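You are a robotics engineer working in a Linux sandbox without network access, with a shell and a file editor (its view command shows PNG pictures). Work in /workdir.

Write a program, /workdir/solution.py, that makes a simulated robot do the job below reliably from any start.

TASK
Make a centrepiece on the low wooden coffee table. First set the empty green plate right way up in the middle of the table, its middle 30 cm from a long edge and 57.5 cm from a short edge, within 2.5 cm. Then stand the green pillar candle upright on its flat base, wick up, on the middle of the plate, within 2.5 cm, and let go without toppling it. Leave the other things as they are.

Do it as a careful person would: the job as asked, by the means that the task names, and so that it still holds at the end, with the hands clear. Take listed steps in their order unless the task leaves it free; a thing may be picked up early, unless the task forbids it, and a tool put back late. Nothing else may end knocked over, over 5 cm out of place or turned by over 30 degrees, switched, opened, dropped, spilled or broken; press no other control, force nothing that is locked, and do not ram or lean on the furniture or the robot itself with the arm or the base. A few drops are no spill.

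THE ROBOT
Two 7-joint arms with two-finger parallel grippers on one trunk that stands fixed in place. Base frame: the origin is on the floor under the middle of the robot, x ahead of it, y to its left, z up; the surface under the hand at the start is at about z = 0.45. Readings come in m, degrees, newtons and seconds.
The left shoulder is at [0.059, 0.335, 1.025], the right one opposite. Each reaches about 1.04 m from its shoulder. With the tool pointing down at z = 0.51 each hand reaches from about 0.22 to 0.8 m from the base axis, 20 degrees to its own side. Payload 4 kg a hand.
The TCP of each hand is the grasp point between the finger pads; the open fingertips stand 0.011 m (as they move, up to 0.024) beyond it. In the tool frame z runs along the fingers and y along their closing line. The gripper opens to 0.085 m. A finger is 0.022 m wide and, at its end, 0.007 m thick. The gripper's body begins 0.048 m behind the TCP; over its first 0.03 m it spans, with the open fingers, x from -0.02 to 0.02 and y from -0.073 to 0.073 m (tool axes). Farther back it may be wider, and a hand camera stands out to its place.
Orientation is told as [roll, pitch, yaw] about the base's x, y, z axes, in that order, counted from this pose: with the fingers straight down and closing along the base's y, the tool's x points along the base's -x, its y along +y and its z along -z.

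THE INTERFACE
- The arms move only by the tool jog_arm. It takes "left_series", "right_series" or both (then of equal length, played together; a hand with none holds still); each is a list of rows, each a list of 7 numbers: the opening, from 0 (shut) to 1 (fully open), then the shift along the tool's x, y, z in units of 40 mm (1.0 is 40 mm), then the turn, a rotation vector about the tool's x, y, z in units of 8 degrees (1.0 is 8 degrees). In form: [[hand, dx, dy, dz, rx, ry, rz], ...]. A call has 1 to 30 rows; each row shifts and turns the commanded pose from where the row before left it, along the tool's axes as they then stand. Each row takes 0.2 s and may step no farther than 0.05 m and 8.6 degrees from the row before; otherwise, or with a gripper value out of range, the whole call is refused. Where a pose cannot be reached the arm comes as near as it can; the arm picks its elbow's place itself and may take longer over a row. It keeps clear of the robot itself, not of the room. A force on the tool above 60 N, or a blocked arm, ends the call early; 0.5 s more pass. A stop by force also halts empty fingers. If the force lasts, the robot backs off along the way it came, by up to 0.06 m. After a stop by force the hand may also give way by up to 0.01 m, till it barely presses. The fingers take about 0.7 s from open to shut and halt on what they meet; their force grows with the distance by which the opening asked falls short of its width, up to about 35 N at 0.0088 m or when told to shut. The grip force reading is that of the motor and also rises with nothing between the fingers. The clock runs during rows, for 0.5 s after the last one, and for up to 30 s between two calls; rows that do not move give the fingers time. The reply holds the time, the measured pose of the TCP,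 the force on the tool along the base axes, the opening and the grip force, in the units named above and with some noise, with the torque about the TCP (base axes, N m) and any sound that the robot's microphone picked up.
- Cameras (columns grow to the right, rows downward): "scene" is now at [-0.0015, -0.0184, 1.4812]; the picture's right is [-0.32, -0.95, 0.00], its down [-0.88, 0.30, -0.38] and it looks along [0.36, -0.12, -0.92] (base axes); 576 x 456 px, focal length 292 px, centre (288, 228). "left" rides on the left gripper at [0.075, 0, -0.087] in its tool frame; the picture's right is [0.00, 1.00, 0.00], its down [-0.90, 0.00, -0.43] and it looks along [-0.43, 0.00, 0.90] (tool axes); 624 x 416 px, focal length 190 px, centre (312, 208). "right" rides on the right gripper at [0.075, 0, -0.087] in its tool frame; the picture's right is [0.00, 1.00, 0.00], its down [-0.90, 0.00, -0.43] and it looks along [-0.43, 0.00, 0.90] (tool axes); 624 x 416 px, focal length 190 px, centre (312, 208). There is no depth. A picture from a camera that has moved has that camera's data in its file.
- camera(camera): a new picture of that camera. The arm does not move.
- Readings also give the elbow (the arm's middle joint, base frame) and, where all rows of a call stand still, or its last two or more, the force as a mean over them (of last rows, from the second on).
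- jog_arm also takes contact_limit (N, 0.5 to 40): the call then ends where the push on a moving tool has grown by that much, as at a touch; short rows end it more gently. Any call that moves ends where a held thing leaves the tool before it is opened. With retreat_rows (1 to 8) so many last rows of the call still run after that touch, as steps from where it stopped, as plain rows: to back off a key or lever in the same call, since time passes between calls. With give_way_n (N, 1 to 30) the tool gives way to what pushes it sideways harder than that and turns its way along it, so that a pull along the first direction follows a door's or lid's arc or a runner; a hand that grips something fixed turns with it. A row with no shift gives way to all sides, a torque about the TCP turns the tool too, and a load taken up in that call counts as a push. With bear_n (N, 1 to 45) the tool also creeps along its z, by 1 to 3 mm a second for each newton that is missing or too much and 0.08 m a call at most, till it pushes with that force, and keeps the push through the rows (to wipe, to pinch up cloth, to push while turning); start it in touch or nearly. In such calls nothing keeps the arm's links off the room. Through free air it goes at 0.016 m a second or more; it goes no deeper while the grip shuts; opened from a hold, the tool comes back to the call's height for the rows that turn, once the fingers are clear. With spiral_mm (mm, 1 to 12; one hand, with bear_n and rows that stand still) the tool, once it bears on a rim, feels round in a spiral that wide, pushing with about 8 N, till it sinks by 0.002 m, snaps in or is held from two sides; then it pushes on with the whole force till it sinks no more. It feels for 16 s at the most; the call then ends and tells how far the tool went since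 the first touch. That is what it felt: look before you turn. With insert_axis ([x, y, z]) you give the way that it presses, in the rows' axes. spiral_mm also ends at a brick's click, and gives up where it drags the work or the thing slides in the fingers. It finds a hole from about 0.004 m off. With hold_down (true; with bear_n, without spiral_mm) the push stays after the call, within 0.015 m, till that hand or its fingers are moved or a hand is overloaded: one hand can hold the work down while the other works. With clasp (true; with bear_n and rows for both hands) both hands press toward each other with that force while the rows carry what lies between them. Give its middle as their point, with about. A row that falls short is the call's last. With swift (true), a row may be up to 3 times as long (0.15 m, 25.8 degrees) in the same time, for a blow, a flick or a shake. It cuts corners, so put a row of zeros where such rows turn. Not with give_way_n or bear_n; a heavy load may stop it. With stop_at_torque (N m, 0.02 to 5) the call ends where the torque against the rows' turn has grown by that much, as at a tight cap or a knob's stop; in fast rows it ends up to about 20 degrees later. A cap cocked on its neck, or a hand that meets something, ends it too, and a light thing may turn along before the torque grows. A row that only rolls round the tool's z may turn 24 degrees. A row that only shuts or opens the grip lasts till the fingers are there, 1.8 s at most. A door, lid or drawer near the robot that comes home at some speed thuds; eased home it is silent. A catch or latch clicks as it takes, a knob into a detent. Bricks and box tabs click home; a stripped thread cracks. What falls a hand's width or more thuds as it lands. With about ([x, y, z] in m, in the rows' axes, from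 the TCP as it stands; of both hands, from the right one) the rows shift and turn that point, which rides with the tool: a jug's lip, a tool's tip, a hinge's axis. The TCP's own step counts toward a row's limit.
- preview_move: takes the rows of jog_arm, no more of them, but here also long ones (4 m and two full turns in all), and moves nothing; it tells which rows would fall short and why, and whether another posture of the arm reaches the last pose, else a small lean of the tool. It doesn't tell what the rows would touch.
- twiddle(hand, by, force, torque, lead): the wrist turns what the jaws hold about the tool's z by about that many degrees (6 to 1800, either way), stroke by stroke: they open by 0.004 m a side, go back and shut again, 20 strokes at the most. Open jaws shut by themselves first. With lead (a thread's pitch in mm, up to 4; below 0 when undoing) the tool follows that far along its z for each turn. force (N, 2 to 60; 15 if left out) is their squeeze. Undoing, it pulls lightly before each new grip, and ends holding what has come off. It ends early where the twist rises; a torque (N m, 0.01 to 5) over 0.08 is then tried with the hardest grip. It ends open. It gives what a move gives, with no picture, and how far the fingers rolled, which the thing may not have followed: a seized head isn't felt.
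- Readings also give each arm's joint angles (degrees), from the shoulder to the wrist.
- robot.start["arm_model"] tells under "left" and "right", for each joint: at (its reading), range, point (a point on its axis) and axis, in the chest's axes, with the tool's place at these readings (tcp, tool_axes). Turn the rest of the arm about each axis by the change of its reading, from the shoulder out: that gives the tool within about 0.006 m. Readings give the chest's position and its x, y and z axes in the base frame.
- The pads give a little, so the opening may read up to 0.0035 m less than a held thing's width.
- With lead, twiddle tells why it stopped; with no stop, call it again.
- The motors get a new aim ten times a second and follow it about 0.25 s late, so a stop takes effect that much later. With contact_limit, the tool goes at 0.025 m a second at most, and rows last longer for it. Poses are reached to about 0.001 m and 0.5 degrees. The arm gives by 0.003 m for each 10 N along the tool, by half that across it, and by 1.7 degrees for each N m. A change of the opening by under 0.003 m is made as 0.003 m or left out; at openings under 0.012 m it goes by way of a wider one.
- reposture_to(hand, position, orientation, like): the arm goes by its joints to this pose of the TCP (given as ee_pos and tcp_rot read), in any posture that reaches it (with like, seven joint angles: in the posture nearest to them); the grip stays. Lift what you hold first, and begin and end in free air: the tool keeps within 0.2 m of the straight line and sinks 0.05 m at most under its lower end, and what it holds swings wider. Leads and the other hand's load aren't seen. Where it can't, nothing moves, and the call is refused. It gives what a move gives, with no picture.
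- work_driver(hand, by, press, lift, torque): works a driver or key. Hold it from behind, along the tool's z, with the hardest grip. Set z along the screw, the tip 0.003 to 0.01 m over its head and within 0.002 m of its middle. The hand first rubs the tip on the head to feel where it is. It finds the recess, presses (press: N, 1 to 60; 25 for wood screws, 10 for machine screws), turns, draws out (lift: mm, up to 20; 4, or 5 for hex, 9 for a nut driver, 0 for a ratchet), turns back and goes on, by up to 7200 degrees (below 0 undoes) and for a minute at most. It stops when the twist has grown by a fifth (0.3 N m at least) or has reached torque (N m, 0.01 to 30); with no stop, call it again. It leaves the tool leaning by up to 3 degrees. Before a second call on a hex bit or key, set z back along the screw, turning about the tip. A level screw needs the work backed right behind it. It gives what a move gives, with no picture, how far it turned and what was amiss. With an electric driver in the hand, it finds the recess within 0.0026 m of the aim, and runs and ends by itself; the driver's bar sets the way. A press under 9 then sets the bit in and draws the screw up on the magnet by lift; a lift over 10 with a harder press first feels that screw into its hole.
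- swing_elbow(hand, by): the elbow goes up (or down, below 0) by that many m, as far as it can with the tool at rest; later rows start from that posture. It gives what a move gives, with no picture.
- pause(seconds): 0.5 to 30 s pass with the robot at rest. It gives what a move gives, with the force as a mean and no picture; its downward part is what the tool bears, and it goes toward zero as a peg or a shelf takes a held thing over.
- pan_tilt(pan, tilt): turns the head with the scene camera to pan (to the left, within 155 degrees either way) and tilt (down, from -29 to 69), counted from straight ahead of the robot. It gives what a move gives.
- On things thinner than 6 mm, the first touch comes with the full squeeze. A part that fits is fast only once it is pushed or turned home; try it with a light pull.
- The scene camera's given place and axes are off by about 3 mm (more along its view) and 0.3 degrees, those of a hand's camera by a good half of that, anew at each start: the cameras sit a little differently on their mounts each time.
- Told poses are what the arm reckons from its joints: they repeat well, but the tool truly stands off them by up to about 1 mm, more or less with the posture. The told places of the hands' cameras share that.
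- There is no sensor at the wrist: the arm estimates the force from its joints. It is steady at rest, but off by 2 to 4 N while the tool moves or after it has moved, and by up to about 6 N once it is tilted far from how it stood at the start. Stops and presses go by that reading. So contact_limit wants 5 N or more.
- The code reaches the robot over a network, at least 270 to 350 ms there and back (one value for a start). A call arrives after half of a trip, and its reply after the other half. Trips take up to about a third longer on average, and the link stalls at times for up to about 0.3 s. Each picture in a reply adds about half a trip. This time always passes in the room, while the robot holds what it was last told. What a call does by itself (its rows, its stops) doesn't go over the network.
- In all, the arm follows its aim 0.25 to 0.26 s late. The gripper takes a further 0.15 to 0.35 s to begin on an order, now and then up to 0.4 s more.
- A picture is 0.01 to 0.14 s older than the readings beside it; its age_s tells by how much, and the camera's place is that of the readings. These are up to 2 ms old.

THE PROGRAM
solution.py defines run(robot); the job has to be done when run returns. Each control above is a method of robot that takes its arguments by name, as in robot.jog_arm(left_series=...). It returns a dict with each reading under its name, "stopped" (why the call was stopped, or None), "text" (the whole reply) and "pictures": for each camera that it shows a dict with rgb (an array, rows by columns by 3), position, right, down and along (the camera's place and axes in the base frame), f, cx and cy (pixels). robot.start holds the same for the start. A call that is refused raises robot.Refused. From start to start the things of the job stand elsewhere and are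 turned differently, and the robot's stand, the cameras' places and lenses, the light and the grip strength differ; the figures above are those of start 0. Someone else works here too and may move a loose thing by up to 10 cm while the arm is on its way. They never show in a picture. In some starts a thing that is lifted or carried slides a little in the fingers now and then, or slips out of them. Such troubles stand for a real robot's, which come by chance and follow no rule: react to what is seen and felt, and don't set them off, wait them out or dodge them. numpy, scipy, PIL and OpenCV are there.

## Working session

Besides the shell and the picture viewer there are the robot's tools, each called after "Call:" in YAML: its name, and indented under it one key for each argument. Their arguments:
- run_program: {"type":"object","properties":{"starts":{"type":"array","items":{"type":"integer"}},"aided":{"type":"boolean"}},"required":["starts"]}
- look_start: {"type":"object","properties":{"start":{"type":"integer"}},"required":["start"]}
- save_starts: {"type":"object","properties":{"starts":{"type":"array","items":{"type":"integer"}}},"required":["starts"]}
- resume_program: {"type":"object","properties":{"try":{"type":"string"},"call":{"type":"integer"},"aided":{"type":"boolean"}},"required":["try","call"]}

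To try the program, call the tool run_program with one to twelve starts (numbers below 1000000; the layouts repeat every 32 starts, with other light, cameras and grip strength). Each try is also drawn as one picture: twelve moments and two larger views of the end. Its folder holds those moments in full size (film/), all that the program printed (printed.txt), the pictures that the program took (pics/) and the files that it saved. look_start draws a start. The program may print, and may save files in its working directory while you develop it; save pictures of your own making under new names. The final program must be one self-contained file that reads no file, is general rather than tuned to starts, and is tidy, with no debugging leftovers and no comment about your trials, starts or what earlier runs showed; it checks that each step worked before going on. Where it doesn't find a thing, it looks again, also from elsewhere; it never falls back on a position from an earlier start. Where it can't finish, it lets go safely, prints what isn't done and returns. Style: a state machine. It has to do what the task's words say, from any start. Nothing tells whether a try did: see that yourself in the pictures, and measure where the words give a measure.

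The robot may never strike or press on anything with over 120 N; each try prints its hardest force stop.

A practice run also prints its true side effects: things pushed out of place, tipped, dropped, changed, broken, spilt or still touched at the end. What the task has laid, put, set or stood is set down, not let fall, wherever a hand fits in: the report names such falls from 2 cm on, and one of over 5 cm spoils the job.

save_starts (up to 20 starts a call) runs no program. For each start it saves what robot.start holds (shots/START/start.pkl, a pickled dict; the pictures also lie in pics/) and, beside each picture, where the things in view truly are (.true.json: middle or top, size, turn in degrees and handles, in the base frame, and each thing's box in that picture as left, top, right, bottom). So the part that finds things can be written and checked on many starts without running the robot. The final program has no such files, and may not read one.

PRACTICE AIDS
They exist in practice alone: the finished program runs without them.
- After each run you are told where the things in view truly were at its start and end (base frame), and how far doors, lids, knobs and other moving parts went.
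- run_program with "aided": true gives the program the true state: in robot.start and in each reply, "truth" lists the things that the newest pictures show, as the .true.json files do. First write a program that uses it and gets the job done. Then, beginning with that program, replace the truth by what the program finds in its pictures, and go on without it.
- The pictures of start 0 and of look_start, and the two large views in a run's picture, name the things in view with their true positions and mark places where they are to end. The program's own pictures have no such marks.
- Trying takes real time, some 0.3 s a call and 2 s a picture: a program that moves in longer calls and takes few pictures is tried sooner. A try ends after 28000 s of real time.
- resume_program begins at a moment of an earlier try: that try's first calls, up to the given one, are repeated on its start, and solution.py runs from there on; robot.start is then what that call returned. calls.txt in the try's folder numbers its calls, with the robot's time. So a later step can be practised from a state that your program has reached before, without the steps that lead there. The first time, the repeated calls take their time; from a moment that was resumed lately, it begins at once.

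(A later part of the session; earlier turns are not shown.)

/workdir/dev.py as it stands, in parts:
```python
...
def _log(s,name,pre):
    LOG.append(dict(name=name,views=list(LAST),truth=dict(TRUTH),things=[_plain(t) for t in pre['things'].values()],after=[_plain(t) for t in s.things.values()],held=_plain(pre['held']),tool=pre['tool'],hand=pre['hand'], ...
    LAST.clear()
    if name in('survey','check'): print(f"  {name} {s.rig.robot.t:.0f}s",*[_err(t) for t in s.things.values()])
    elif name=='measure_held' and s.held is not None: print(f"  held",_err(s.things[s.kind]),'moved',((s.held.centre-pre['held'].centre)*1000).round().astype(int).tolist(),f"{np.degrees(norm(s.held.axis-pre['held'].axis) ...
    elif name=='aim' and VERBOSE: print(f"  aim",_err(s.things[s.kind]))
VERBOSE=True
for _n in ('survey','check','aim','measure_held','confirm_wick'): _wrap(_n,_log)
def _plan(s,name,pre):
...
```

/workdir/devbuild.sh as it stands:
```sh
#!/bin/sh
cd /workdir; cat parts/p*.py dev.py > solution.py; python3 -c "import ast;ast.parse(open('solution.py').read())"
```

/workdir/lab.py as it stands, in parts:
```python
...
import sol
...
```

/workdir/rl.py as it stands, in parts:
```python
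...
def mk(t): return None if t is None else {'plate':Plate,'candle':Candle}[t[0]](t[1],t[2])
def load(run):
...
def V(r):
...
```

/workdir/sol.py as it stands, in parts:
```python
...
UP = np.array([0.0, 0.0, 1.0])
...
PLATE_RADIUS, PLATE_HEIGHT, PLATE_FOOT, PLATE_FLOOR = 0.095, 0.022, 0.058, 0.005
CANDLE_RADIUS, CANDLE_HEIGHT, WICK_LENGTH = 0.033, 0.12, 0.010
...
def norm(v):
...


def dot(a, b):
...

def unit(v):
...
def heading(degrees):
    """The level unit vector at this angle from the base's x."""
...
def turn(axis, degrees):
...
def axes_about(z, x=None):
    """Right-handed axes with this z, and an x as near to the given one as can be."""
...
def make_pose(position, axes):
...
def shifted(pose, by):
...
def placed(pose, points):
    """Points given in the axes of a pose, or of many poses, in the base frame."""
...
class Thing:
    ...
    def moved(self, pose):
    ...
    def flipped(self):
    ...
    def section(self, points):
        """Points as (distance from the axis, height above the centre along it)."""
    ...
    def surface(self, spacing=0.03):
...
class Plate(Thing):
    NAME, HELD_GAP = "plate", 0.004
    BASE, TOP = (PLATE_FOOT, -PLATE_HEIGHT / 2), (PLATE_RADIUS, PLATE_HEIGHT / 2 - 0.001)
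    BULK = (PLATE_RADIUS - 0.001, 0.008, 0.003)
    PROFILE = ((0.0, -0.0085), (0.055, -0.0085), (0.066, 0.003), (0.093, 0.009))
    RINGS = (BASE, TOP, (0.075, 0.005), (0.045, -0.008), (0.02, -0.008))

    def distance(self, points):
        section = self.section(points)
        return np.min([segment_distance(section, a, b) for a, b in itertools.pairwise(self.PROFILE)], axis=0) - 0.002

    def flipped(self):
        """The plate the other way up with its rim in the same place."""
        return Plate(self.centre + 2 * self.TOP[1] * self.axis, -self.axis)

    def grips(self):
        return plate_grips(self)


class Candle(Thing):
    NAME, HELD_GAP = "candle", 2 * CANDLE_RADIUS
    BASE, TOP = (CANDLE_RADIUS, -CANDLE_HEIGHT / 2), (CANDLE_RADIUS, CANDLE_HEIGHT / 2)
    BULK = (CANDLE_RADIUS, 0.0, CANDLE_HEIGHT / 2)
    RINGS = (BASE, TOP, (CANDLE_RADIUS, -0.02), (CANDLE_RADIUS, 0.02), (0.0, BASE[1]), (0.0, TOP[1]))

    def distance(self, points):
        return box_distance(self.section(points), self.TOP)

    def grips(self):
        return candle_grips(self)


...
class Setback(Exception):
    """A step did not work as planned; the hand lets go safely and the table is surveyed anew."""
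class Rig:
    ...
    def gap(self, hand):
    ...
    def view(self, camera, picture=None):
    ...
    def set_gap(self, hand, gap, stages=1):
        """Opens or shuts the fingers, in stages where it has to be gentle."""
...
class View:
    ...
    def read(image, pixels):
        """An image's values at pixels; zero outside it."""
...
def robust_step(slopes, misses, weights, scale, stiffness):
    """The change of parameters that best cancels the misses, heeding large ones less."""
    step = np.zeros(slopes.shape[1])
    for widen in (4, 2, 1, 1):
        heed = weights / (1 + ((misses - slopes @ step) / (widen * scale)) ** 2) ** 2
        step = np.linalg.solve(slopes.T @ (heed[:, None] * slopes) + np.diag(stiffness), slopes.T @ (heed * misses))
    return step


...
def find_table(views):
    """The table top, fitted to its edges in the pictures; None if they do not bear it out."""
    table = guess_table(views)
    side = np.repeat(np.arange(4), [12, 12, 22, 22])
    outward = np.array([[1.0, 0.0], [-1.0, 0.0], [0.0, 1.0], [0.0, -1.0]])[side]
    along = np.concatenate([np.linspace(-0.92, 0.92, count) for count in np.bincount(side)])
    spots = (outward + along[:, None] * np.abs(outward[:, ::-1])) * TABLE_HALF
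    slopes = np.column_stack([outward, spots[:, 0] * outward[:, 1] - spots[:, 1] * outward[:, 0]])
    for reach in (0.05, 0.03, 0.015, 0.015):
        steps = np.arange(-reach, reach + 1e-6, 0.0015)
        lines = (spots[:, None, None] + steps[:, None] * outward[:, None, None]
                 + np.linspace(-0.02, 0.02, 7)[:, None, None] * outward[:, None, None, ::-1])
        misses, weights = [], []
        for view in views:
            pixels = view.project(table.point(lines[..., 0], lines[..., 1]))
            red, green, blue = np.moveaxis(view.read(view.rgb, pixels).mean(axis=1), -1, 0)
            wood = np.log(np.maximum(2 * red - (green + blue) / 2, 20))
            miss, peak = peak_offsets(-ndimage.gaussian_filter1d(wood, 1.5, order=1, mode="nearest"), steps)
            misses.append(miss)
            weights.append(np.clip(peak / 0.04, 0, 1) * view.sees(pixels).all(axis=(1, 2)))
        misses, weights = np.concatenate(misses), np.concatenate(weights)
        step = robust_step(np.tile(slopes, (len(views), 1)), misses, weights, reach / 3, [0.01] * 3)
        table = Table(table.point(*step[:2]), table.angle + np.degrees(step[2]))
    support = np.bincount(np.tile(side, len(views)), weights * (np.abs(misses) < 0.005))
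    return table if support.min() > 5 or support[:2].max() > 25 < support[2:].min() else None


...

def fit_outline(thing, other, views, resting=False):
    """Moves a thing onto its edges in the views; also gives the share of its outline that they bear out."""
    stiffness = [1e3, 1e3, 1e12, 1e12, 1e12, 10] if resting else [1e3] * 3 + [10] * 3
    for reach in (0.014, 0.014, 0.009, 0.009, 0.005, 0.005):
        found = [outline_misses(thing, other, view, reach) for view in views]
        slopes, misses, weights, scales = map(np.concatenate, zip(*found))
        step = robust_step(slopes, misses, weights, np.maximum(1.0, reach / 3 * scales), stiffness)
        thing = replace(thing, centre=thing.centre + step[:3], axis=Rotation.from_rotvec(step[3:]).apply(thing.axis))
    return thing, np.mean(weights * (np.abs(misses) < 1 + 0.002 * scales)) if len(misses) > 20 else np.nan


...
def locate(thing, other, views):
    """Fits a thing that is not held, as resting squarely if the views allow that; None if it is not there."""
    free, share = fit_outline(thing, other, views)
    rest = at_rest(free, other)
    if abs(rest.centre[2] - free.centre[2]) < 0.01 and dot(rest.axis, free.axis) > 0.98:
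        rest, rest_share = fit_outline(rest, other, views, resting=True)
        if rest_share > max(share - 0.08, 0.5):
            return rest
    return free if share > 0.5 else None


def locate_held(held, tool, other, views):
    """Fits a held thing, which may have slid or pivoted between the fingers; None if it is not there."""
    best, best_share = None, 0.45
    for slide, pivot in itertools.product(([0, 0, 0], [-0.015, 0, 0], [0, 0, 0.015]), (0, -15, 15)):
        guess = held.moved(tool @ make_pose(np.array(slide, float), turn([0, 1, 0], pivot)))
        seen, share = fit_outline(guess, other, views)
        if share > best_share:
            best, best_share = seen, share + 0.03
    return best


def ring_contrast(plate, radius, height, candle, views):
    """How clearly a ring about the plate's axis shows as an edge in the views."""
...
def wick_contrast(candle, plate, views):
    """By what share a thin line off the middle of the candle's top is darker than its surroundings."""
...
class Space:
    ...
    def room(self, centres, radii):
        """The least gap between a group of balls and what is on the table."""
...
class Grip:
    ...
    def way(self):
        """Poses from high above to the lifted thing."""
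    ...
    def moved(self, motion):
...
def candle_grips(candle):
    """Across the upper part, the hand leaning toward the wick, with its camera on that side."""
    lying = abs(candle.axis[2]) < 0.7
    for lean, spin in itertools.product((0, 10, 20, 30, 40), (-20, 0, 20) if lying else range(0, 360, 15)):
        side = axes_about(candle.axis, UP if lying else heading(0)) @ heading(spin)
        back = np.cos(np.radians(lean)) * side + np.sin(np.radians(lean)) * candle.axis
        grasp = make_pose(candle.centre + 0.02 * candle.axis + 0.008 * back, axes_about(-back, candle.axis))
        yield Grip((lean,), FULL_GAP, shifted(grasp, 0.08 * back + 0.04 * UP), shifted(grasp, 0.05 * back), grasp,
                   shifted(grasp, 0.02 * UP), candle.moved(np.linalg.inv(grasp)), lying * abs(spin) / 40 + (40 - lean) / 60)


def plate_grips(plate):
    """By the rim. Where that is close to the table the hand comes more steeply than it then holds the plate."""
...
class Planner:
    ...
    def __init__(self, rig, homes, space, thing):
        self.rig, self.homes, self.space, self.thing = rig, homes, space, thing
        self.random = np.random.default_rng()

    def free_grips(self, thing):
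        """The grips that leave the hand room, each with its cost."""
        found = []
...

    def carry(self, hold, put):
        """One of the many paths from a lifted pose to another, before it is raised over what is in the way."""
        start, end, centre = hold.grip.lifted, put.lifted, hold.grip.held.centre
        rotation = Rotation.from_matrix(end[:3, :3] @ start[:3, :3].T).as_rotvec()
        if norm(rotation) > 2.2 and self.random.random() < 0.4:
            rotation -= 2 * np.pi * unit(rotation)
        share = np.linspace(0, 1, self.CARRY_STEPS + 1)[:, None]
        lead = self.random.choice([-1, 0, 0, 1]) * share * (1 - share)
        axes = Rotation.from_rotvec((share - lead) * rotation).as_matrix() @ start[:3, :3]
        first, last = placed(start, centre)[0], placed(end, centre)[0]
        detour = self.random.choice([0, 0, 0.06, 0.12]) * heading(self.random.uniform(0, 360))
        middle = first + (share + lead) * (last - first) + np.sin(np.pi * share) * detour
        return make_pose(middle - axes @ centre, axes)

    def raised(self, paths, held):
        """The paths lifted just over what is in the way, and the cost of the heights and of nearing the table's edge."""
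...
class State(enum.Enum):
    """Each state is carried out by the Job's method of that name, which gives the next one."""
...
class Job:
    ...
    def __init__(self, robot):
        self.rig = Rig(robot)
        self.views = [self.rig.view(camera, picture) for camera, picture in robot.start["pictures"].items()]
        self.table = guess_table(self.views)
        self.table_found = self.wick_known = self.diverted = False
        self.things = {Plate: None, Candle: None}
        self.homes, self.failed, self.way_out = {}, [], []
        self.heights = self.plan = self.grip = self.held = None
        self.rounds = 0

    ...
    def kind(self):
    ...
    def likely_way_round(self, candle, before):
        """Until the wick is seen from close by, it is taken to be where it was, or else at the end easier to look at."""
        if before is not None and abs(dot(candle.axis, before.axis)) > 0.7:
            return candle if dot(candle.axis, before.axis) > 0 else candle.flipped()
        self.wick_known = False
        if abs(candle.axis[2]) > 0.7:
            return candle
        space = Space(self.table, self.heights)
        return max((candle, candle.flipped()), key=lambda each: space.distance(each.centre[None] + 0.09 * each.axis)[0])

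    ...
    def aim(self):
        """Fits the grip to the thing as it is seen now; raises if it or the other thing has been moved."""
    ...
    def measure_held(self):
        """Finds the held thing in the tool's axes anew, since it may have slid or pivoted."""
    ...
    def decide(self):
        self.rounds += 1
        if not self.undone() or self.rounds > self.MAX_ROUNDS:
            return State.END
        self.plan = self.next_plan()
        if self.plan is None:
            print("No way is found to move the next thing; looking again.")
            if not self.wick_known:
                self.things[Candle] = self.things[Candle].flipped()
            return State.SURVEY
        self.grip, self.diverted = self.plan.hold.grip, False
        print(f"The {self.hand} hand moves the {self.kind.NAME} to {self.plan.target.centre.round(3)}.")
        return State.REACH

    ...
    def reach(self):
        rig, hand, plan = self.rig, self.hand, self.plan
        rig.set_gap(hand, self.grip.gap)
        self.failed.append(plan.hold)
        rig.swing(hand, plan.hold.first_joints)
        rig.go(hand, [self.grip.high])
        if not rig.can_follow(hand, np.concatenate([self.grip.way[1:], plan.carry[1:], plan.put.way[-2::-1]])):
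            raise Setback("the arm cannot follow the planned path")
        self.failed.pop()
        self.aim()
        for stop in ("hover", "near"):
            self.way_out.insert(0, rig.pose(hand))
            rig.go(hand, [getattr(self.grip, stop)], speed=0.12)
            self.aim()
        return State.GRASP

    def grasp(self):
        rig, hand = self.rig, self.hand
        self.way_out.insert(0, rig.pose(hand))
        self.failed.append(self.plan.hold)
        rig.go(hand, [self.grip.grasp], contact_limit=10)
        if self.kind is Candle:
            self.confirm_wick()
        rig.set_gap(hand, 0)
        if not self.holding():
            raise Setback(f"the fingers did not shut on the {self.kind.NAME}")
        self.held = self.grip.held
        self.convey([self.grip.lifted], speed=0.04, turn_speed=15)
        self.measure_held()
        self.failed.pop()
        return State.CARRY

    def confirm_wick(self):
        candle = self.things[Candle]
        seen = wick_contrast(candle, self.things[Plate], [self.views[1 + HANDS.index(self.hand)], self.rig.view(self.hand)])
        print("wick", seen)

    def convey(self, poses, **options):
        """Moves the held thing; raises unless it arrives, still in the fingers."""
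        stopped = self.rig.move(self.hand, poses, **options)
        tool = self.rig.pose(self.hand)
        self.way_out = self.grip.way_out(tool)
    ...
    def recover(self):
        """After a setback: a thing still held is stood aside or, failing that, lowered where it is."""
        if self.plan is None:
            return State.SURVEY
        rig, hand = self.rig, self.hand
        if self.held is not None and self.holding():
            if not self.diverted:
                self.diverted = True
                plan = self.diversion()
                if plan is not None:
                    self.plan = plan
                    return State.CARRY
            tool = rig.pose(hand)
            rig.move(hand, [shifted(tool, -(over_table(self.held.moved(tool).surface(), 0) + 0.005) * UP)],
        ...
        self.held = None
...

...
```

View /workdir/v/t.png

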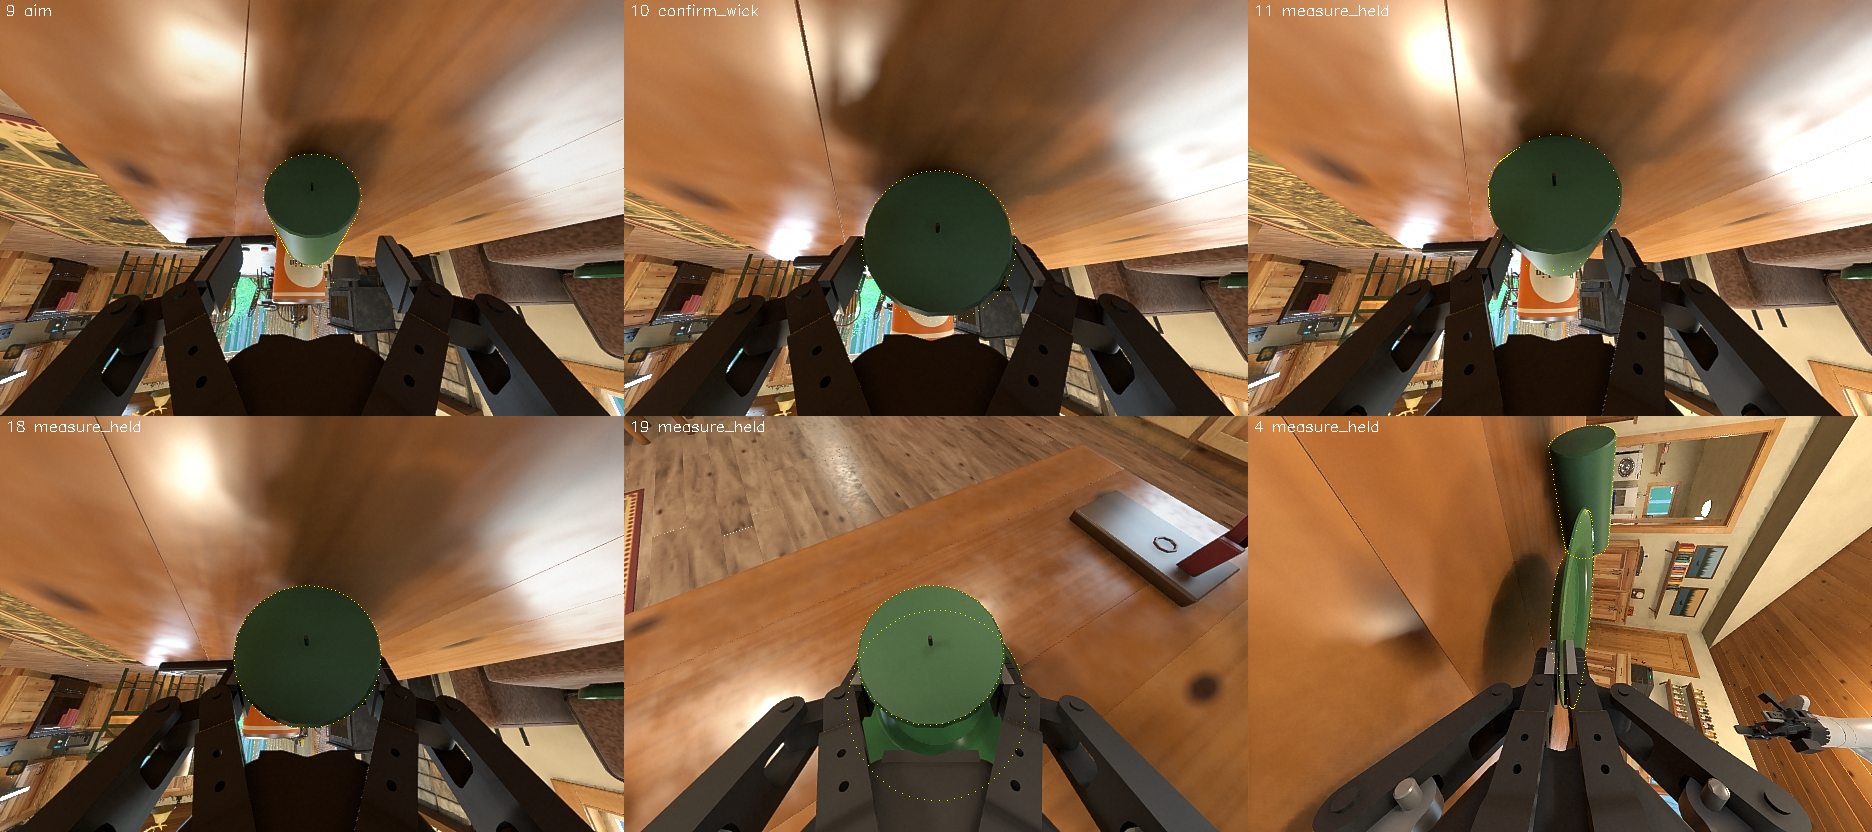

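```bash
cd /workdir && cat > ed.py <<'EOF'
def sub(f,a,b,n=1):
    f='/workdir/parts/'+[x for x in __import__('os').listdir('/workdir/parts') if x.startswith(f)][0]
    s=open(f).read(); assert s.count(a)>=1,(f,a); assert n==0 or s.count(a)==n,(f,a,s.count(a)); open(f,'w').write(s.replace(a,b))
def redef(f,name,new):
    """replace a def (function or method) by name"""
    import re,os
    f='/workdir/parts/'+[x for x in os.listdir('/workdir/parts') if x.startswith(f)][0]
    L=open(f).read().split('\n'); idx=[i for i,l in enumerate(L) if re.match(r'\s*def '+name+r'\(',l)]; assert len(idx)==1,(name,idx)
    i=idx[0]; ind=len(L[i])-len(L[i].lstrip()); j=i+1
    while j<len(L) and (not L[j].strip() or len(L[j])-len(L[j].lstrip())>ind): j+=1
    while not L[j-1].strip(): j-=1
    open(f,'w').write('\n'.join(L[:i]+(new.strip('\n').split('\n') if new else [])+L[j+(0 if new else 1):]))
EOF
python3 - <<'EOF'
import os; os.chdir('/workdir')
from ed import *
sub('p3','+ np.diag(stiffness), slopes.T','+ stiffness, slopes.T')
sub('p3','reach / 3, [0.01] * 3)','reach / 3, 0.01 * np.eye(3))')
sub('p4','''def fit_outline(thing, other, views, resting=False):
    """Moves a thing onto its edges in the views; also gives the share of its outline that they bear out."""
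    stiffness = [1e3, 1e3, 1e12, 1e12, 1e12, 10] if resting else [1e3] * 3 + [10] * 3
''','''def fit_outline(thing, other, views, pivot=None, level=False):
    """Moves a thing onto its edges in the views, turning it only about the pivot if one is given.

    Also gives the share of its outline that the edges bear out; nan if too little of it is in view.
    """
    stiffness = np.diag([1e3, 1e3, 1e12 if level else 1e3, 10, 10, 10])
    if pivot is not None:
        stiffness[3:, 3:] += 1e10 * (np.eye(3) - np.outer(pivot, pivot))
''')
sub('p4','fit_outline(rest, other, views, resting=True)','fit_outline(rest, other, views, pivot=UP, level=True)')
redef('p4','locate_held','''
def locate_held(held, tool, other, views):
    """Fits a held thing, which may have slid or pivoted between the fingers; None if it is not there."""
    closing, best, best_share = tool[:3, 1], None, 0.45
    for slide, pivot in itertools.product((0, 0.012, 0.024), (0, -15, 15, -30, 30)):
        down = -slide * (UP - closing * closing[2])
        guess = held.moved(shifted(tool, down) @ make_pose(np.zeros(3), turn([0, 1, 0], pivot)))
        seen, share = fit_outline(guess, other, views, pivot=closing if isinstance(held, Candle) else None)
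        if share > best_share and abs(dot(seen.centre - guess.centre, closing)) < held.PLAY:
            best, best_share = seen, share + 0.02
    return best
''')
sub('p1','NAME, HELD_GAP = "plate", 0.004','NAME, HELD_GAP, PLAY = "plate", 0.004, 0.03')
sub('p1','NAME, HELD_GAP = "candle", 2 * CANDLE_RADIUS','NAME, HELD_GAP, PLAY = "candle", 2 * CANDLE_RADIUS, 0.006')
sub('p6','''        grasp = make_pose(candle.centre + 0.02 * candle.axis + 0.008 * back, axes_about(-back, candle.axis))
''','''        short = max(-0.002, dot(CANDLE_RADIUS * side + 0.04 * candle.axis, back) - 0.043)  # spares the palm the top's edge
        grasp = make_pose(candle.centre + 0.02 * candle.axis + short * back, axes_about(-back, candle.axis))
''')
redef('p6','carry','''
    def carry(self, hold, put):
        """One of the many paths from a lifted pose to another, before it is raised over what is in the way."""
        start, end, centre = hold.grip.lifted, put.lifted, hold.grip.held.centre
        rotation = Rotation.from_matrix(end[:3, :3] @ start[:3, :3].T).as_rotvec()
        if norm(rotation) > 2.2 and self.random.random() < 0.4:
            rotation -= 2 * np.pi * unit(rotation)
        share = np.linspace(0, 1, self.CARRY_STEPS)[:, None]
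        lead = self.random.choice([-1, 0, 0, 1]) * share * (1 - share)
        axes = Rotation.from_rotvec((share - lead) * rotation).as_matrix() @ start[:3, :3]
        first, last = placed(start, centre)[0] + self.random.choice([0, 0.02, 0.04]) * self.escape, placed(end, centre)[0]
        detour = self.random.choice([0, 0, 0.06, 0.12]) * heading(self.random.uniform(0, 360))
        middle = first + (share + lead) * (last - first) + np.sin(np.pi * share) * detour
        return np.concatenate([[start], make_pose(middle - axes @ centre, axes)])
''')
sub('p6','''        self.random = np.random.default_rng()
''','''        self.random = np.random.default_rng()
        ways = heading(np.arange(0, 360, 15))
        self.escape = ways[space.room(thing.surface() + 0.02 * UP + 0.03 * ways[:, None], 0).argmax()]
''')
redef('p7','confirm_wick','''
    def confirm_wick(self):
        """Goes on if this end shows a wick, or no less of one than the other end has shown."""
        candle = self.things[Candle]
        contrast = wick_contrast(candle, self.things[Plate], self.views)
        if contrast < min(0.25, self.other_end - 0.05):
            self.things[Candle], self.other_end = candle.flipped(), contrast
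            raise Setback("the wick is not at this end of the candle")
''')
sub('p7','''        self.table_found = self.wick_known = self.diverted = False
''','''        self.table_found = self.may_divert = False
        self.other_end = np.inf
''')
sub('p7','        self.wick_known = False\n','        self.other_end = np.inf\n')
sub('p7','''            if not self.wick_known:
''','''            if self.other_end == np.inf and self.things[Candle].tilt > 45:
''')
sub('p7','self.grip, self.diverted = self.plan.hold.grip, False','self.grip, self.may_divert = self.plan.hold.grip, False')
sub('p7','''            if not self.diverted:
                self.diverted = True
''','''            if self.may_divert:
                self.may_divert = False
''')
sub('p7','''            self.aim()
        return State.GRASP''','''            self.aim()
        if self.kind is Candle:
            self.confirm_wick()
        return State.GRASP''')
sub('p7','''        if self.kind is Candle:
            self.confirm_wick()
        rig.set_gap(hand, 0)''','''        rig.set_gap(hand, 0)''')
sub('p7','''        self.measure_held()
        self.failed.pop()
        return State.CARRY''','''        self.measure_held()
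        if not self.held.gripped_well():
            raise Setback(f"the {self.kind.NAME} has slid in the fingers")
        self.failed.pop()
        self.may_divert = True
        return State.CARRY''')
sub('p1','''    def grips(self):
        return plate_grips(self)
''','''    def grips(self):
        return plate_grips(self)

    def gripped_well(self):
        """Whether a plate given in the tool's axes has its rim well between the pads."""
        return self.section(np.zeros(3))[0] < PLATE_RADIUS + 0.017
''')
sub('p1','''    def grips(self):
        return candle_grips(self)
''','''    def grips(self):
        return candle_grips(self)

    def gripped_well(self):
        """Whether a candle given in the tool's axes has its widest part well between the pads."""
        return (np.abs(self.section(np.zeros(3))) < [0.015, 0.04]).all()
''')
s=open('dev.py').read()
s=s.replace("    elif name=='aim' and VERBOSE","    elif name=='confirm_wick': print('  wick %.2f'%wick_contrast(pre['things'][Candle],pre['things'][Plate],s.views))\n    elif name=='aim' and VERBOSE").replace('VERBOSE=True','VERBOSE=False')
s=s.replace("""gap {s.rig.gap(s.hand)}")""","""sect {(s.held.section(np.zeros(3))*1000).round().astype(int).tolist()} gap {s.rig.gap(s.hand)} F{s.rig.readings[s.hand+'_grip_force']:.0f}")""")
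open('dev.py','w').write(s)
EOF
cat > t_held.py <<'EOF'
from rl import *
import sys
for run in sys.argv[1:]:
  for f in sorted(glob.glob(f'/workdir/runs/{run}*/log.pkl')):
    for i,e in enumerate(pickle.load(open(f,'rb'))['log']):
        if e['name']=='measure_held':
            held=mk(e['held']); other=[mk(t) for t in e['things'] if t[0]!=held.NAME][0]; t0=time.time()
            s=locate_held(held,e['tool'],other,[V(r) for r in e['views'][-3:]]); t=e['truth'].get('side plate' if held.NAME=='plate' else 'pillar candle')
            print(f.split('/')[-2],i,held.NAME,None if s is None else (((s.centre-t['centre'])*1000).round().tolist(),round(s.tilt),t['tilt'],(s.moved(np.linalg.inv(e['tool'])).section(np.zeros(3))*1000).round().tolist()),round(time.time()-t0,1))
EOF
python3 t_held.py 017; ./devbuild.sh
```

```text
017_start9 4 plate ([1.0, -6.0, 1.0], 3, 1, [105.0, 8.0]) 0.3
017_start9 5 plate ([2.0, -4.0, 1.0], 2, 2, [106.0, 9.0]) 0.3
017_start9 11 candle ([2.0, -2.0, -1.0], 90, 90, [31.0, 26.0]) 0.3
017_start9 18 candle ([2.0, -1.0, -2.0], 90, 90, [9.0, 28.0]) 0.3
017_start9 19 candle ([9.0, -30.0, 8.0], 36, 1, [20.0, 39.0]) 0.3
017_start9 20 candle ([1.0, -1.0, -1.0], 1, 2, [10.0, 28.0]) 0.3
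```

Call:
run_program:
  starts: [0,1,3,7,11,21]
  aided: true

```text
start 0: the program ran to its end; ended at 258 s after 159 calls; force stops 0; side effects: none; picture: runs/018_start0/film.png
truly, at the start (base frame, m): side plate middle [0.525, 0.03, 0.461], turned -46.0 degrees; coffee table top top [0.477, -0.159, 0.45], turned -45.0 degrees; pillar candle middle [0.538, -0.183, 0.483], turned -46.0 degrees
truly, at the end (base frame, m): side plate middle [0.479, -0.154, 0.461], turned -60.0 degrees; coffee table top top [0.477, -0.159, 0.45], turned -45.0 degrees; pillar candle middle [0.478, -0.161, 0.515], turned 23.0 degrees; lever nutcracker lever middle [0.176, -0.431, 0.62], turned to 0.0 degrees (shut 0.0, open 75.0)
truly, parts that move: lever nutcracker lever turns from 0 (shut) to 75 (open) degrees: 0 at the start, 0 to 0 on the way, 0 at the end; television remote power key slides from 0 (shut) to 3 (open) mm: -0 at the start, -0 to -0 on the way, -0 at the end; television remote channel key slides from 0 (shut) to 3 (open) mm: -0 at the start, -0 to -0 on the way, -0 at the end
  survey 35s p err [-2, -1, 0] t0/0 c err [-2, 2, 0] t90/90
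The right hand moves the candle to [ 0.316 -0.282  0.51 ].
    (40,) pick az67/el46 put az-120/el40 cost 0.9/2.2 fall 0.024
  wick 0.67
  held c err [0, 4, 0] t90/90 moved [0, 2, 1] 0deg sect [7, 26] gap 0.0657 F35
  held c err [-3, 0, -4] t1/0 moved [-1, 0, 1] 1deg sect [7, 27] gap 0.0657 F35
    [jog_arm stopped: stopped in row 9 (right hand): the force on the tool changed by as much as was asked; the commanded pose now l]
  held c err [-3, 0, -4] t0/1 moved [0, 0, -1] 0deg sect [6, 27] gap 0.0657 F34
  check 109s p err [-2, -2, 0] t0/0 c err [0, -1, 0] t0/0
The left hand moves the plate to [ 0.475 -0.159  0.461].
    (-1,) pick az-90/el30 put az-90/el30 cost 1.4/4.2 fall 0.038
    [jog_arm stopped: stopped in row 1 (left hand): the force on the tool changed by as much as was asked; the commanded pose now li]
Setback in GRASP: the left hand did not arrive (stopped in row 1 (left hand): the force on the tool changed by as much as was asked; the commanded pose now lies on the row's line, as far along as the tool got).
  check 140s p err [-1, -2, 0] t0/0 c err [-1, -1, 0] t0/0
The left hand moves the plate to [ 0.475 -0.159  0.461].
    (-1,) pick az-75/el30 put az-90/el30 cost 1.7/4.5 fall 0.038
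  held p err [-5, -6, 3] t6/2 moved [-3, 4, 7] 5deg sect [100, 0] gap 0.0043 F32
  held p err [-3, -2, 1] t2/1 moved [3, -4, -3] 2deg sect [97, 6] gap 0.0043 F32
  check 195s p err [-2, -1, 0] t0/0 c err [-1, -1, 0] t0/0
The left hand moves the candle to [ 0.477 -0.156  0.515].
    (40,) pick az-90/el40 put az-90/el40 cost 0.4/2.0 fall 0.044
  wick 0.87
  held c err [0, -1, -5] t2/0 moved [-5, 0, 3] 2deg sect [7, 31] gap 0.0657 F35
  held c err [-1, 1, -6] t4/0 moved [-2, 0, -1] 2deg sect [6, 31] gap 0.0657 F35
    [jog_arm stopped: stopped in row 9 (left hand): the force on the tool changed by as much as was asked; the commanded pose now li]
  held c err [-1, -2, -7] t2/4 moved [1, 0, 3] 2deg sect [8, 33] gap 0.0657 F34
  check 256s p err [-2, -2, 0] t0/0 c err [-2, -1, 0] t0/0
The centrepiece is made.

start 1: the program ran to its end; ended at 294 s after 179 calls; force stops 0; side effects: none; picture: runs/018_start1/film.png
truly, at the start (base frame, m): side plate middle [0.59, -0.224, 0.461], turned -44.0 degrees; coffee table top top [0.548, -0.159, 0.45], turned -45.0 degrees; pillar candle middle [0.616, -0.191, 0.496], turned -46.0 degrees; lever nutcracker lever middle [0.247, -0.431, 0.62], turned to 0.0 degrees (shut 0.0, open 75.0)
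truly, at the end (base frame, m): side plate middle [0.553, -0.155, 0.461], turned -44.0 degrees; coffee table top top [0.548, -0.159, 0.45], turned -45.0 degrees; pillar candle middle [0.554, -0.155, 0.515], turned 46.0 degrees; lever nutcracker lever middle [0.247, -0.431, 0.62], turned to 0.0 degrees (shut 0.0, open 75.0)
truly, parts that move: lever nutcracker lever turns from 0 (shut) to 75 (open) degrees: 0 at the start, 0 to 0 on the way, 0 at the end; television remote channel key slides from 0 (shut) to 3 (open) mm: -0 at the start, -0 to -0 on the way, -0 at the end
  survey 35s p err [-1, 5, 0] t0/0 c err [0, 4, 1] t98/99
The right hand moves the candle to [ 0.407 -0.33   0.51 ].
    (30,) pick az46/el52 put az-105/el30 cost 1.2/3.6 fall 0.044
  wick 0.51
  held c err [0, -2, -9] t76/99 moved [9, -2, 5] 22deg sect [6, 21] gap 0.064 F22
  held c err [2, 0, -5] t0/1 moved [-10, 0, -3] 23deg sect [7, 25] gap 0.064 F22
    [jog_arm stopped: stopped in row 9 (right hand): the force on the tool changed by as much as was asked; the commanded pose now l]
  held c err [3, -1, -6] t1/1 moved [0, -1, 1] 1deg sect [7, 26] gap 0.064 F23
  check 113s p err [0, 4, 0] t0/0 c err [0, 4, 0] t0/0
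The left hand moves the plate to [ 0.549 -0.153  0.461].
    (-1,) pick az-75/el30 put az-75/el30 cost 1.5/4.0 fall 0.038
Setback in REACH: the plate is no longer where it was.
  check 150s None c err [0, 4, 0] t0/0
  survey 175s p err [0, 4, 0] t0/0 c err [1, 5, 0] t0/0
The left hand moves the plate to [ 0.549 -0.153  0.461].
    (-1,) pick az-90/el30 put az-90/el30 cost 1.4/4.0 fall 0.038
  held p err [0, 2, 2] t4/2 moved [0, -1, 10] 3deg sect [102, 7] gap 0.0044 F20
  held p err [-4, 3, 1] t3/1 moved [-3, -1, -1] 1deg sect [101, 8] gap 0.0048 F21
  check 231s p err [0, 3, 0] t0/0 c err [0, 4, 0] t0/0
The right hand moves the candle to [ 0.553 -0.152  0.515].
    (40,) pick az-90/el40 put az-45/el40 cost 0.4/1.9 fall 0.044
  wick 0.63
  held c err [2, 2, -5] t1/1 moved [-4, -3, 3] 1deg sect [7, 30] gap 0.066 F23
  held c err [-1, 3, -5] t2/0 moved [-1, 2, 0] 1deg sect [7, 31] gap 0.066 F23
    [jog_arm stopped: stopped in row 9 (right hand): the force on the tool changed by as much as was asked; the commanded pose now l]
  held c err [-1, 3, -5] t3/1 moved [0, 0, -2] 3deg sect [7, 29] gap 0.066 F23
  check 292s p err [0, 3, 0] t0/0 c err [0, 4, 0] t0/0
The centrepiece is made.

start 3: the program ran to its end; ended at 269 s after 168 calls; force stops 0; side effects: none; picture: runs/018_start3/film.png
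truly, at the start (base frame, m): side plate middle [0.378, -0.032, 0.461], turned 92.0 degrees; coffee table top top [0.513, -0.124, 0.45], turned -45.0 degrees; pillar candle middle [0.605, -0.111, 0.483], turned -46.0 degrees
truly, at the end (base frame, m): side plate middle [0.511, -0.12, 0.461], turned 107.0 degrees; coffee table top top [0.513, -0.124, 0.45], turned -45.0 degrees; pillar candle middle [0.514, -0.116, 0.515], turned 102.0 degrees; lever nutcracker lever middle [0.212, -0.395, 0.62], turned to 0.0 degrees (shut 0.0, open 75.0)
truly, parts that move: lever nutcracker lever turns from 0 (shut) to 75 (open) degrees: 0 at the start, 0 to 0 on the way, 0 at the end; television remote channel key slides from 0 (shut) to 3 (open) mm: -0 at the start, -0 to -0 on the way, -0 at the end; television remote power key slides from 0 (shut) to 3 (open) mm: -0 at the start, -0 to -0 on the way, -0 at the end
  survey 35s p err [1, 0, 0] t0/0 c err [0, 1, 0] t90/90
The right hand moves the candle to [ 0.513 -0.334  0.51 ].
    (30,) pick az44/el60 put az-75/el30 cost 0.5/2.0 fall 0.020
  wick 0.58
  held c err [-1, -3, -3] t76/90 moved [6, -1, 2] 14deg sect [5, 21] gap 0.0649 F34
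  held c err [10, -34, 11] t46/1 moved [22, 0, 23] 32deg sect [20, 37] gap 0.0649 F34
  held c err [0, 1, 1] t47/47 moved [-27, 0, -26] 45deg sect [5, 22] gap 0.0649 F34
    [jog_arm stopped: stopped in row 8 (right hand): the force on the tool changed by as much as was asked; the commanded pose now l]
  held c err [2, -7, -3] t7/1 moved [1, 0, 9] 7deg sect [9, 27] gap 0.0649 F34
    [jog_arm stopped: stopped in row 8 (right hand): the force on the tool changed by as much as was asked; the commanded pose now l]
  held c err [0, 1, -1] t7/7 moved [-2, 0, -7] 7deg sect [5, 23] gap 0.0649 F34
Setback in SET_DOWN: the candle does not come to stand.
  held c err [4, -6, -3] t7/1 moved [2, 0, 7] 7deg sect [9, 27] gap 0.0649 F34
    [jog_arm stopped: stopped in row 8 (right hand): the force on the tool changed by as much as was asked; the commanded pose now l]
  held c err [1, 0, -2] t6/7 moved [-1, 0, -6] 5deg sect [6, 24] gap 0.0649 F33
    [jog_arm stopped: stopped in row 8 (right hand): the force on the tool changed by as much as was asked; the commanded pose now l]
  held c err [0, 0, -1] t1/2 moved [0, 0, -1] 1deg sect [6, 23] gap 0.0649 F34
  check 148s p err [1, 1, 0] t0/0 c err [1, 1, 0] t0/0
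The left hand moves the plate to [ 0.513 -0.122  0.461].
    (1,) pick az-105/el30 put az-90/el30 cost 1.6/4.2 fall 0.038
  held p err [3, -3, 3] t5/2 moved [-1, -2, 12] 4deg sect [105, 2] gap 0.0044 F32
  held p err [2, -1, 3] t5/1 moved [1, 1, -1] 1deg sect [104, 3] gap 0.0044 F33
  check 206s p err [2, 1, 0] t0/0 c err [1, 0, 0] t0/0
The right hand moves the candle to [ 0.513 -0.119  0.515].
    (40,) pick az60/el40 put az90/el40 cost 0.4/2.0 fall 0.044
  wick 0.63
  held c err [0, 0, -2] t2/0 moved [0, 0, 3] 3deg sect [7, 27] gap 0.0645 F34
  held c err [0, -3, -2] t1/0 moved [-2, 0, -2] 4deg sect [6, 27] gap 0.0645 F35
    [jog_arm stopped: stopped in row 8 (right hand): the force on the tool changed by as much as was asked; the commanded pose now l]
  held c err [0, -3, 0] t1/1 moved [0, 0, 0] 1deg sect [6, 26] gap 0.0645 F35
  check 267s p err [2, 1, 0] t0/0 c err [1, 0, 0] t0/0
The centrepiece is made.

start 7: the program ran to its end; ended at 292 s after 199 calls; force stops 0; side effects: none; picture: runs/018_start7/film.png
truly, at the start (base frame, m): side plate middle [0.554, 0.11, 0.461], turned 156.0 degrees; coffee table top top [0.7, -0.175, 0.45], turned 0.0 degrees; pillar candle middle [0.76, 0.089, 0.483], turned -1.0 degrees
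truly, at the end (base frame, m): side plate middle [0.701, -0.177, 0.461], turned 126.0 degrees; coffee table top top [0.7, -0.175, 0.45], turned 0.0 degrees; pillar candle middle [0.702, -0.175, 0.515], turned 84.0 degrees; lever nutcracker lever middle [0.679, -0.58, 0.62], turned to 0.0 degrees (shut 0.0, open 75.0)
truly, parts that move: lever nutcracker lever turns from 0 (shut) to 75 (open) degrees: 0 at the start, 0 to 0 on the way, 0 at the end; television remote channel key slides from 0 (shut) to 3 (open) mm: -0 at the start, -0 to -0 on the way, -0 at the end
  survey 33s p err [-1, 1, 0] t0/0 c err [-1, 2, 0] t90/90
The left hand moves the plate to [ 0.699 -0.174  0.461].
    (-1,) pick az-75/el30 put az-60/el30 cost 1.3/4.4 fall 0.038
Setback in REACH: the plate is no longer where it was.
  check 64s p err [-1, 1, 0] t0/0 c err [-1, 1, 0] t90/90
The right hand moves the plate to [ 0.699 -0.174  0.461].
    (1,) pick az75/el30 put az45/el30 cost 1.5/4.3 fall 0.038
  held p err [-1, 1, 3] t4/1 moved [0, -2, 10] 4deg sect [102, 3] gap 0.0041 F24
  held p err [-1, 2, 3] t4/1 moved [-2, 1, 0] 1deg sect [102, 4] gap 0.0041 F24
  check 114s p err [0, 0, 0] t0/0 c err [-1, 1, 0] t90/90
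The right hand moves the candle to [ 0.701 -0.177  0.515].
    (40,) pick az67/el46 put az75/el40 cost 1.3/3.0 fall 0.037
  wick 0.48
  held c err [0, 2, -4] t82/90 moved [20, 2, 21] 8deg sect [32, 28] gap 0.0599 F26
Setback in GRASP: the candle has slid in the fingers.
  check 160s p err [-1, 0, 0] t0/0 c err [0, 1, 0] t90/90
The right hand moves the candle to [ 0.7   -0.177  0.515].
    (40,) pick az66/el46 put az30/el40 cost 1.5/3.0 fall 0.034
  wick 0.46
  held c err [-2, 1, 1] t90/90 moved [-1, 1, -1] 1deg sect [5, 25] gap 0.0651 F27
    [jog_arm stopped: stopped in row 6 (right hand): the held thing left the tool; the commanded pose is now the measured one]
Setback in CARRY: the candle has slipped out of the fingers.
  check 209s p err [-1, 0, 0] t0/0 c err [-11, -1, 36] t99/90
  survey 228s p err [-1, 2, 0] t0/0 c err [0, 1, 0] t90/90
The right hand moves the candle to [ 0.7   -0.175  0.515].
    (30,) pick az50/el54 put az60/el30 cost 1.2/3.3 fall 0.044
  wick 0.45
  held c err [-1, 0, -4] t79/90 moved [4, 1, 3] 11deg sect [5, 22] gap 0.0655 F27
  held c err [-1, 0, 0] t1/1 moved [-3, -1, -3] 12deg sect [5, 22] gap 0.0655 F26
    [jog_arm stopped: stopped in row 8 (right hand): the force on the tool changed by as much as was asked; the commanded pose now l]
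  held c err [0, 0, 0] t2/0 moved [0, 0, 0] 3deg sect [6, 22] gap 0.0655 F27
  check 291s p err [0, 0, 0] t0/0 c err [0, 1, 0] t0/0
The centrepiece is made.

start 11: the program ran to its end; ended at 147 s after 96 calls; force stops 0; side effects: none; picture: runs/018_start11/film.png
truly, at the start (base frame, m): side plate middle [0.726, -0.091, 0.461], turned 73.0 degrees; coffee table top top [0.775, 0.1, 0.45], turned 90.0 degrees; pillar candle middle [0.577, 0.065, 0.483], turned 89.0 degrees
truly, at the end (base frame, m): side plate middle [0.776, 0.096, 0.461], turned 89.0 degrees; coffee table top top [0.775, 0.1, 0.45], turned 90.0 degrees; pillar candle middle [0.777, 0.091, 0.515], turned 77.0 degrees
truly, parts that move: television remote power key slides from 0 (shut) to 3 (open) mm: -0 at the start, -0 to -0 on the way, -0 at the end; television remote channel key slides from 0 (shut) to 3 (open) mm: -0 at the start, -0 to -0 on the way, -0 at the end; lever nutcracker lever turns from 0 (shut) to 75 (open) degrees: 0 at the start, 0 to 0 on the way, 0 at the end
  survey 26s p err [0, -1, 0] t0/0 c err [1, -2, 0] t90/90
The right hand moves the plate to [0.778 0.098 0.461].
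    (1,) pick az45/el30 put az60/el30 cost 2.3/5.6 fall 0.038
  held p err [1, 1, 0] t3/2 moved [-1, 1, 13] 2deg sect [105, 9] gap 0.0043 F23
  held p err [1, 0, 0] t3/2 moved [2, -1, 3] 1deg sect [107, 8] gap 0.004 F23
  check 85s p err [1, -1, 0] t0/0 c err [2, -3, 0] t90/90
The left hand moves the candle to [0.777 0.095 0.515].
    (20,) pick az-138/el62 put az-60/el20 cost 2.1/4.8 fall 0.044
  wick 0.45
  held c err [0, 2, 0] t91/90 moved [1, -2, -1] 0deg sect [2, 19] gap 0.0653 F26
  held c err [0, 3, 0] t1/0 moved [-3, 0, 1] 1deg sect [3, 22] gap 0.064 F23
    [jog_arm stopped: stopped in row 9 (left hand): the force on the tool changed by as much as was asked; the commanded pose now li]
  held c err [1, 4, 0] t0/0 moved [0, 0, 0] 0deg sect [2, 22] gap 0.064 F23
  check 145s p err [1, -1, 0] t0/0 c err [2, -1, 0] t0/0
The centrepiece is made.

start 21: the program ran to its end; ended at 810 s after 461 calls; force stops 0; side effects: none; picture: runs/018_start21/film.png
truly, at the start (base frame, m): side plate middle [0.707, -0.101, 0.461], turned 108.0 degrees; coffee table top top [0.825, 0.05, 0.45], turned 90.0 degrees; pillar candle middle [0.698, 0.11, 0.483], turned 89.0 degrees
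truly, at the end (base frame, m): side plate middle [0.601, -0.084, 0.461], turned 118.0 degrees; coffee table top top [0.825, 0.05, 0.45], turned 90.0 degrees; pillar candle middle [0.698, 0.11, 0.483], turned 89.0 degrees
truly, parts that move: television remote power key slides from 0 (shut) to 3 (open) mm: -0 at the start, -0 to -0 on the way, -0 at the end; television remote channel key slides from 0 (shut) to 3 (open) mm: -0 at the start, -0 to -0 on the way, -0 at the end
, 5, 1] 3deg sect [105, 8] gap 0.0045 F30
  check 333s p err [0, 4, -7] t0/0 c err [0, 1, 0] t90/90
No way is found to move the next thing; looking again.
  survey 357s p err [-1, 3, 0] t0/0 c err [-2, 1, 0] t90/90
The right hand moves the plate to [ 0.623 -0.074  0.461].
    (1,) pick az60/el30 put az60/el30 cost 2.6/5.8 fall 0.038
  held p err [-3, 8, 2] t3/2 moved [-5, -1, 11] 2deg sect [103, 7] gap 0.0045 F30
  held p err [-2, 9, 1] t2/1 moved [1, 0, 1] 0deg sect [104, 7] gap 0.0045 F30
  check 428s p err [0, 3, -7] t0/0 c err [0, 2, 0] t90/90
No way is found to move the next thing; looking again.
  survey 452s p err [-2, 2, 0] t0/0 c err [-2, 1, 0] t90/90
The right hand moves the plate to [ 0.623 -0.074  0.461].
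    (1,) pick az-30/el30 put az-30/el30 cost 2.4/5.9 fall 0.038
  held p err [-2, 10, 8] t7/2 moved [-3, -4, 2] 6deg sect [95, -3] gap 0.0045 F30
  held p err [1, 5, 5] t8/1 moved [2, 2, 5] 3deg sect [100, -5] gap 0.0045 F30
  check 525s p err [0, 3, -7] t1/0 c err [0, 2, 0] t90/90
No way is found to move the next thing; looking again.
  survey 548s p err [-2, 2, 0] t0/0 c err [-2, 1, 0] t90/90
The right hand moves the plate to [ 0.623 -0.074  0.461].
    (1,) pick az60/el30 put az60/el30 cost 2.3/5.5 fall 0.038
  held p err [-3, 8, 2] t3/2 moved [-5, -2, 11] 2deg sect [104, 7] gap 0.004 F30
  held p err [-2, 8, 1] t2/1 moved [0, 0, 4] 0deg sect [108, 8] gap 0.004 F30
  check 620s p err [0, 3, -7] t1/0 c err [0, 2, 0] t90/90
No way is found to move the next thing; looking again.
  survey 645s p err [-2, 3, 0] t0/0 c err [-1, 1, 0] t90/90
The right hand moves the plate to [ 0.598 -0.074  0.461].
    (1,) pick az60/el30 put az60/el30 cost 2.5/5.8 fall 0.038
  held p err [-4, 10, 4] t5/2 moved [-7, -6, 12] 4deg sect [105, 0] gap 0.004 F30
  held p err [-3, 8, 1] t2/1 moved [2, 4, 0] 2deg sect [104, 7] gap 0.004 F30
  check 715s p err [0, 3, -6] t1/0 c err [0, 2, 0] t90/90
No way is found to move the next thing; looking again.
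  survey 741s p err [-2, 2, 0] t0/0 c err [-1, 1, 0] t90/90
The right hand moves the plate to [ 0.598 -0.074  0.461].
    (1,) pick az60/el30 put az60/el30 cost 2.7/6.0 fall 0.038
  held p err [-5, 11, 5] t5/2 moved [-8, -5, 12] 4deg sect [106, 0] gap 0.004 F30
  held p err [-3, 9, 1] t2/1 moved [3, 4, 0] 2deg sect [105, 8] gap 0.004 F30
  check 808s p err [0, 3, -7] t1/0 c err [0, 2, 0] t90/90
Not done: the plate is not seen right way up in the middle of the table; the candle is not seen upright on the middle of the plate.
```

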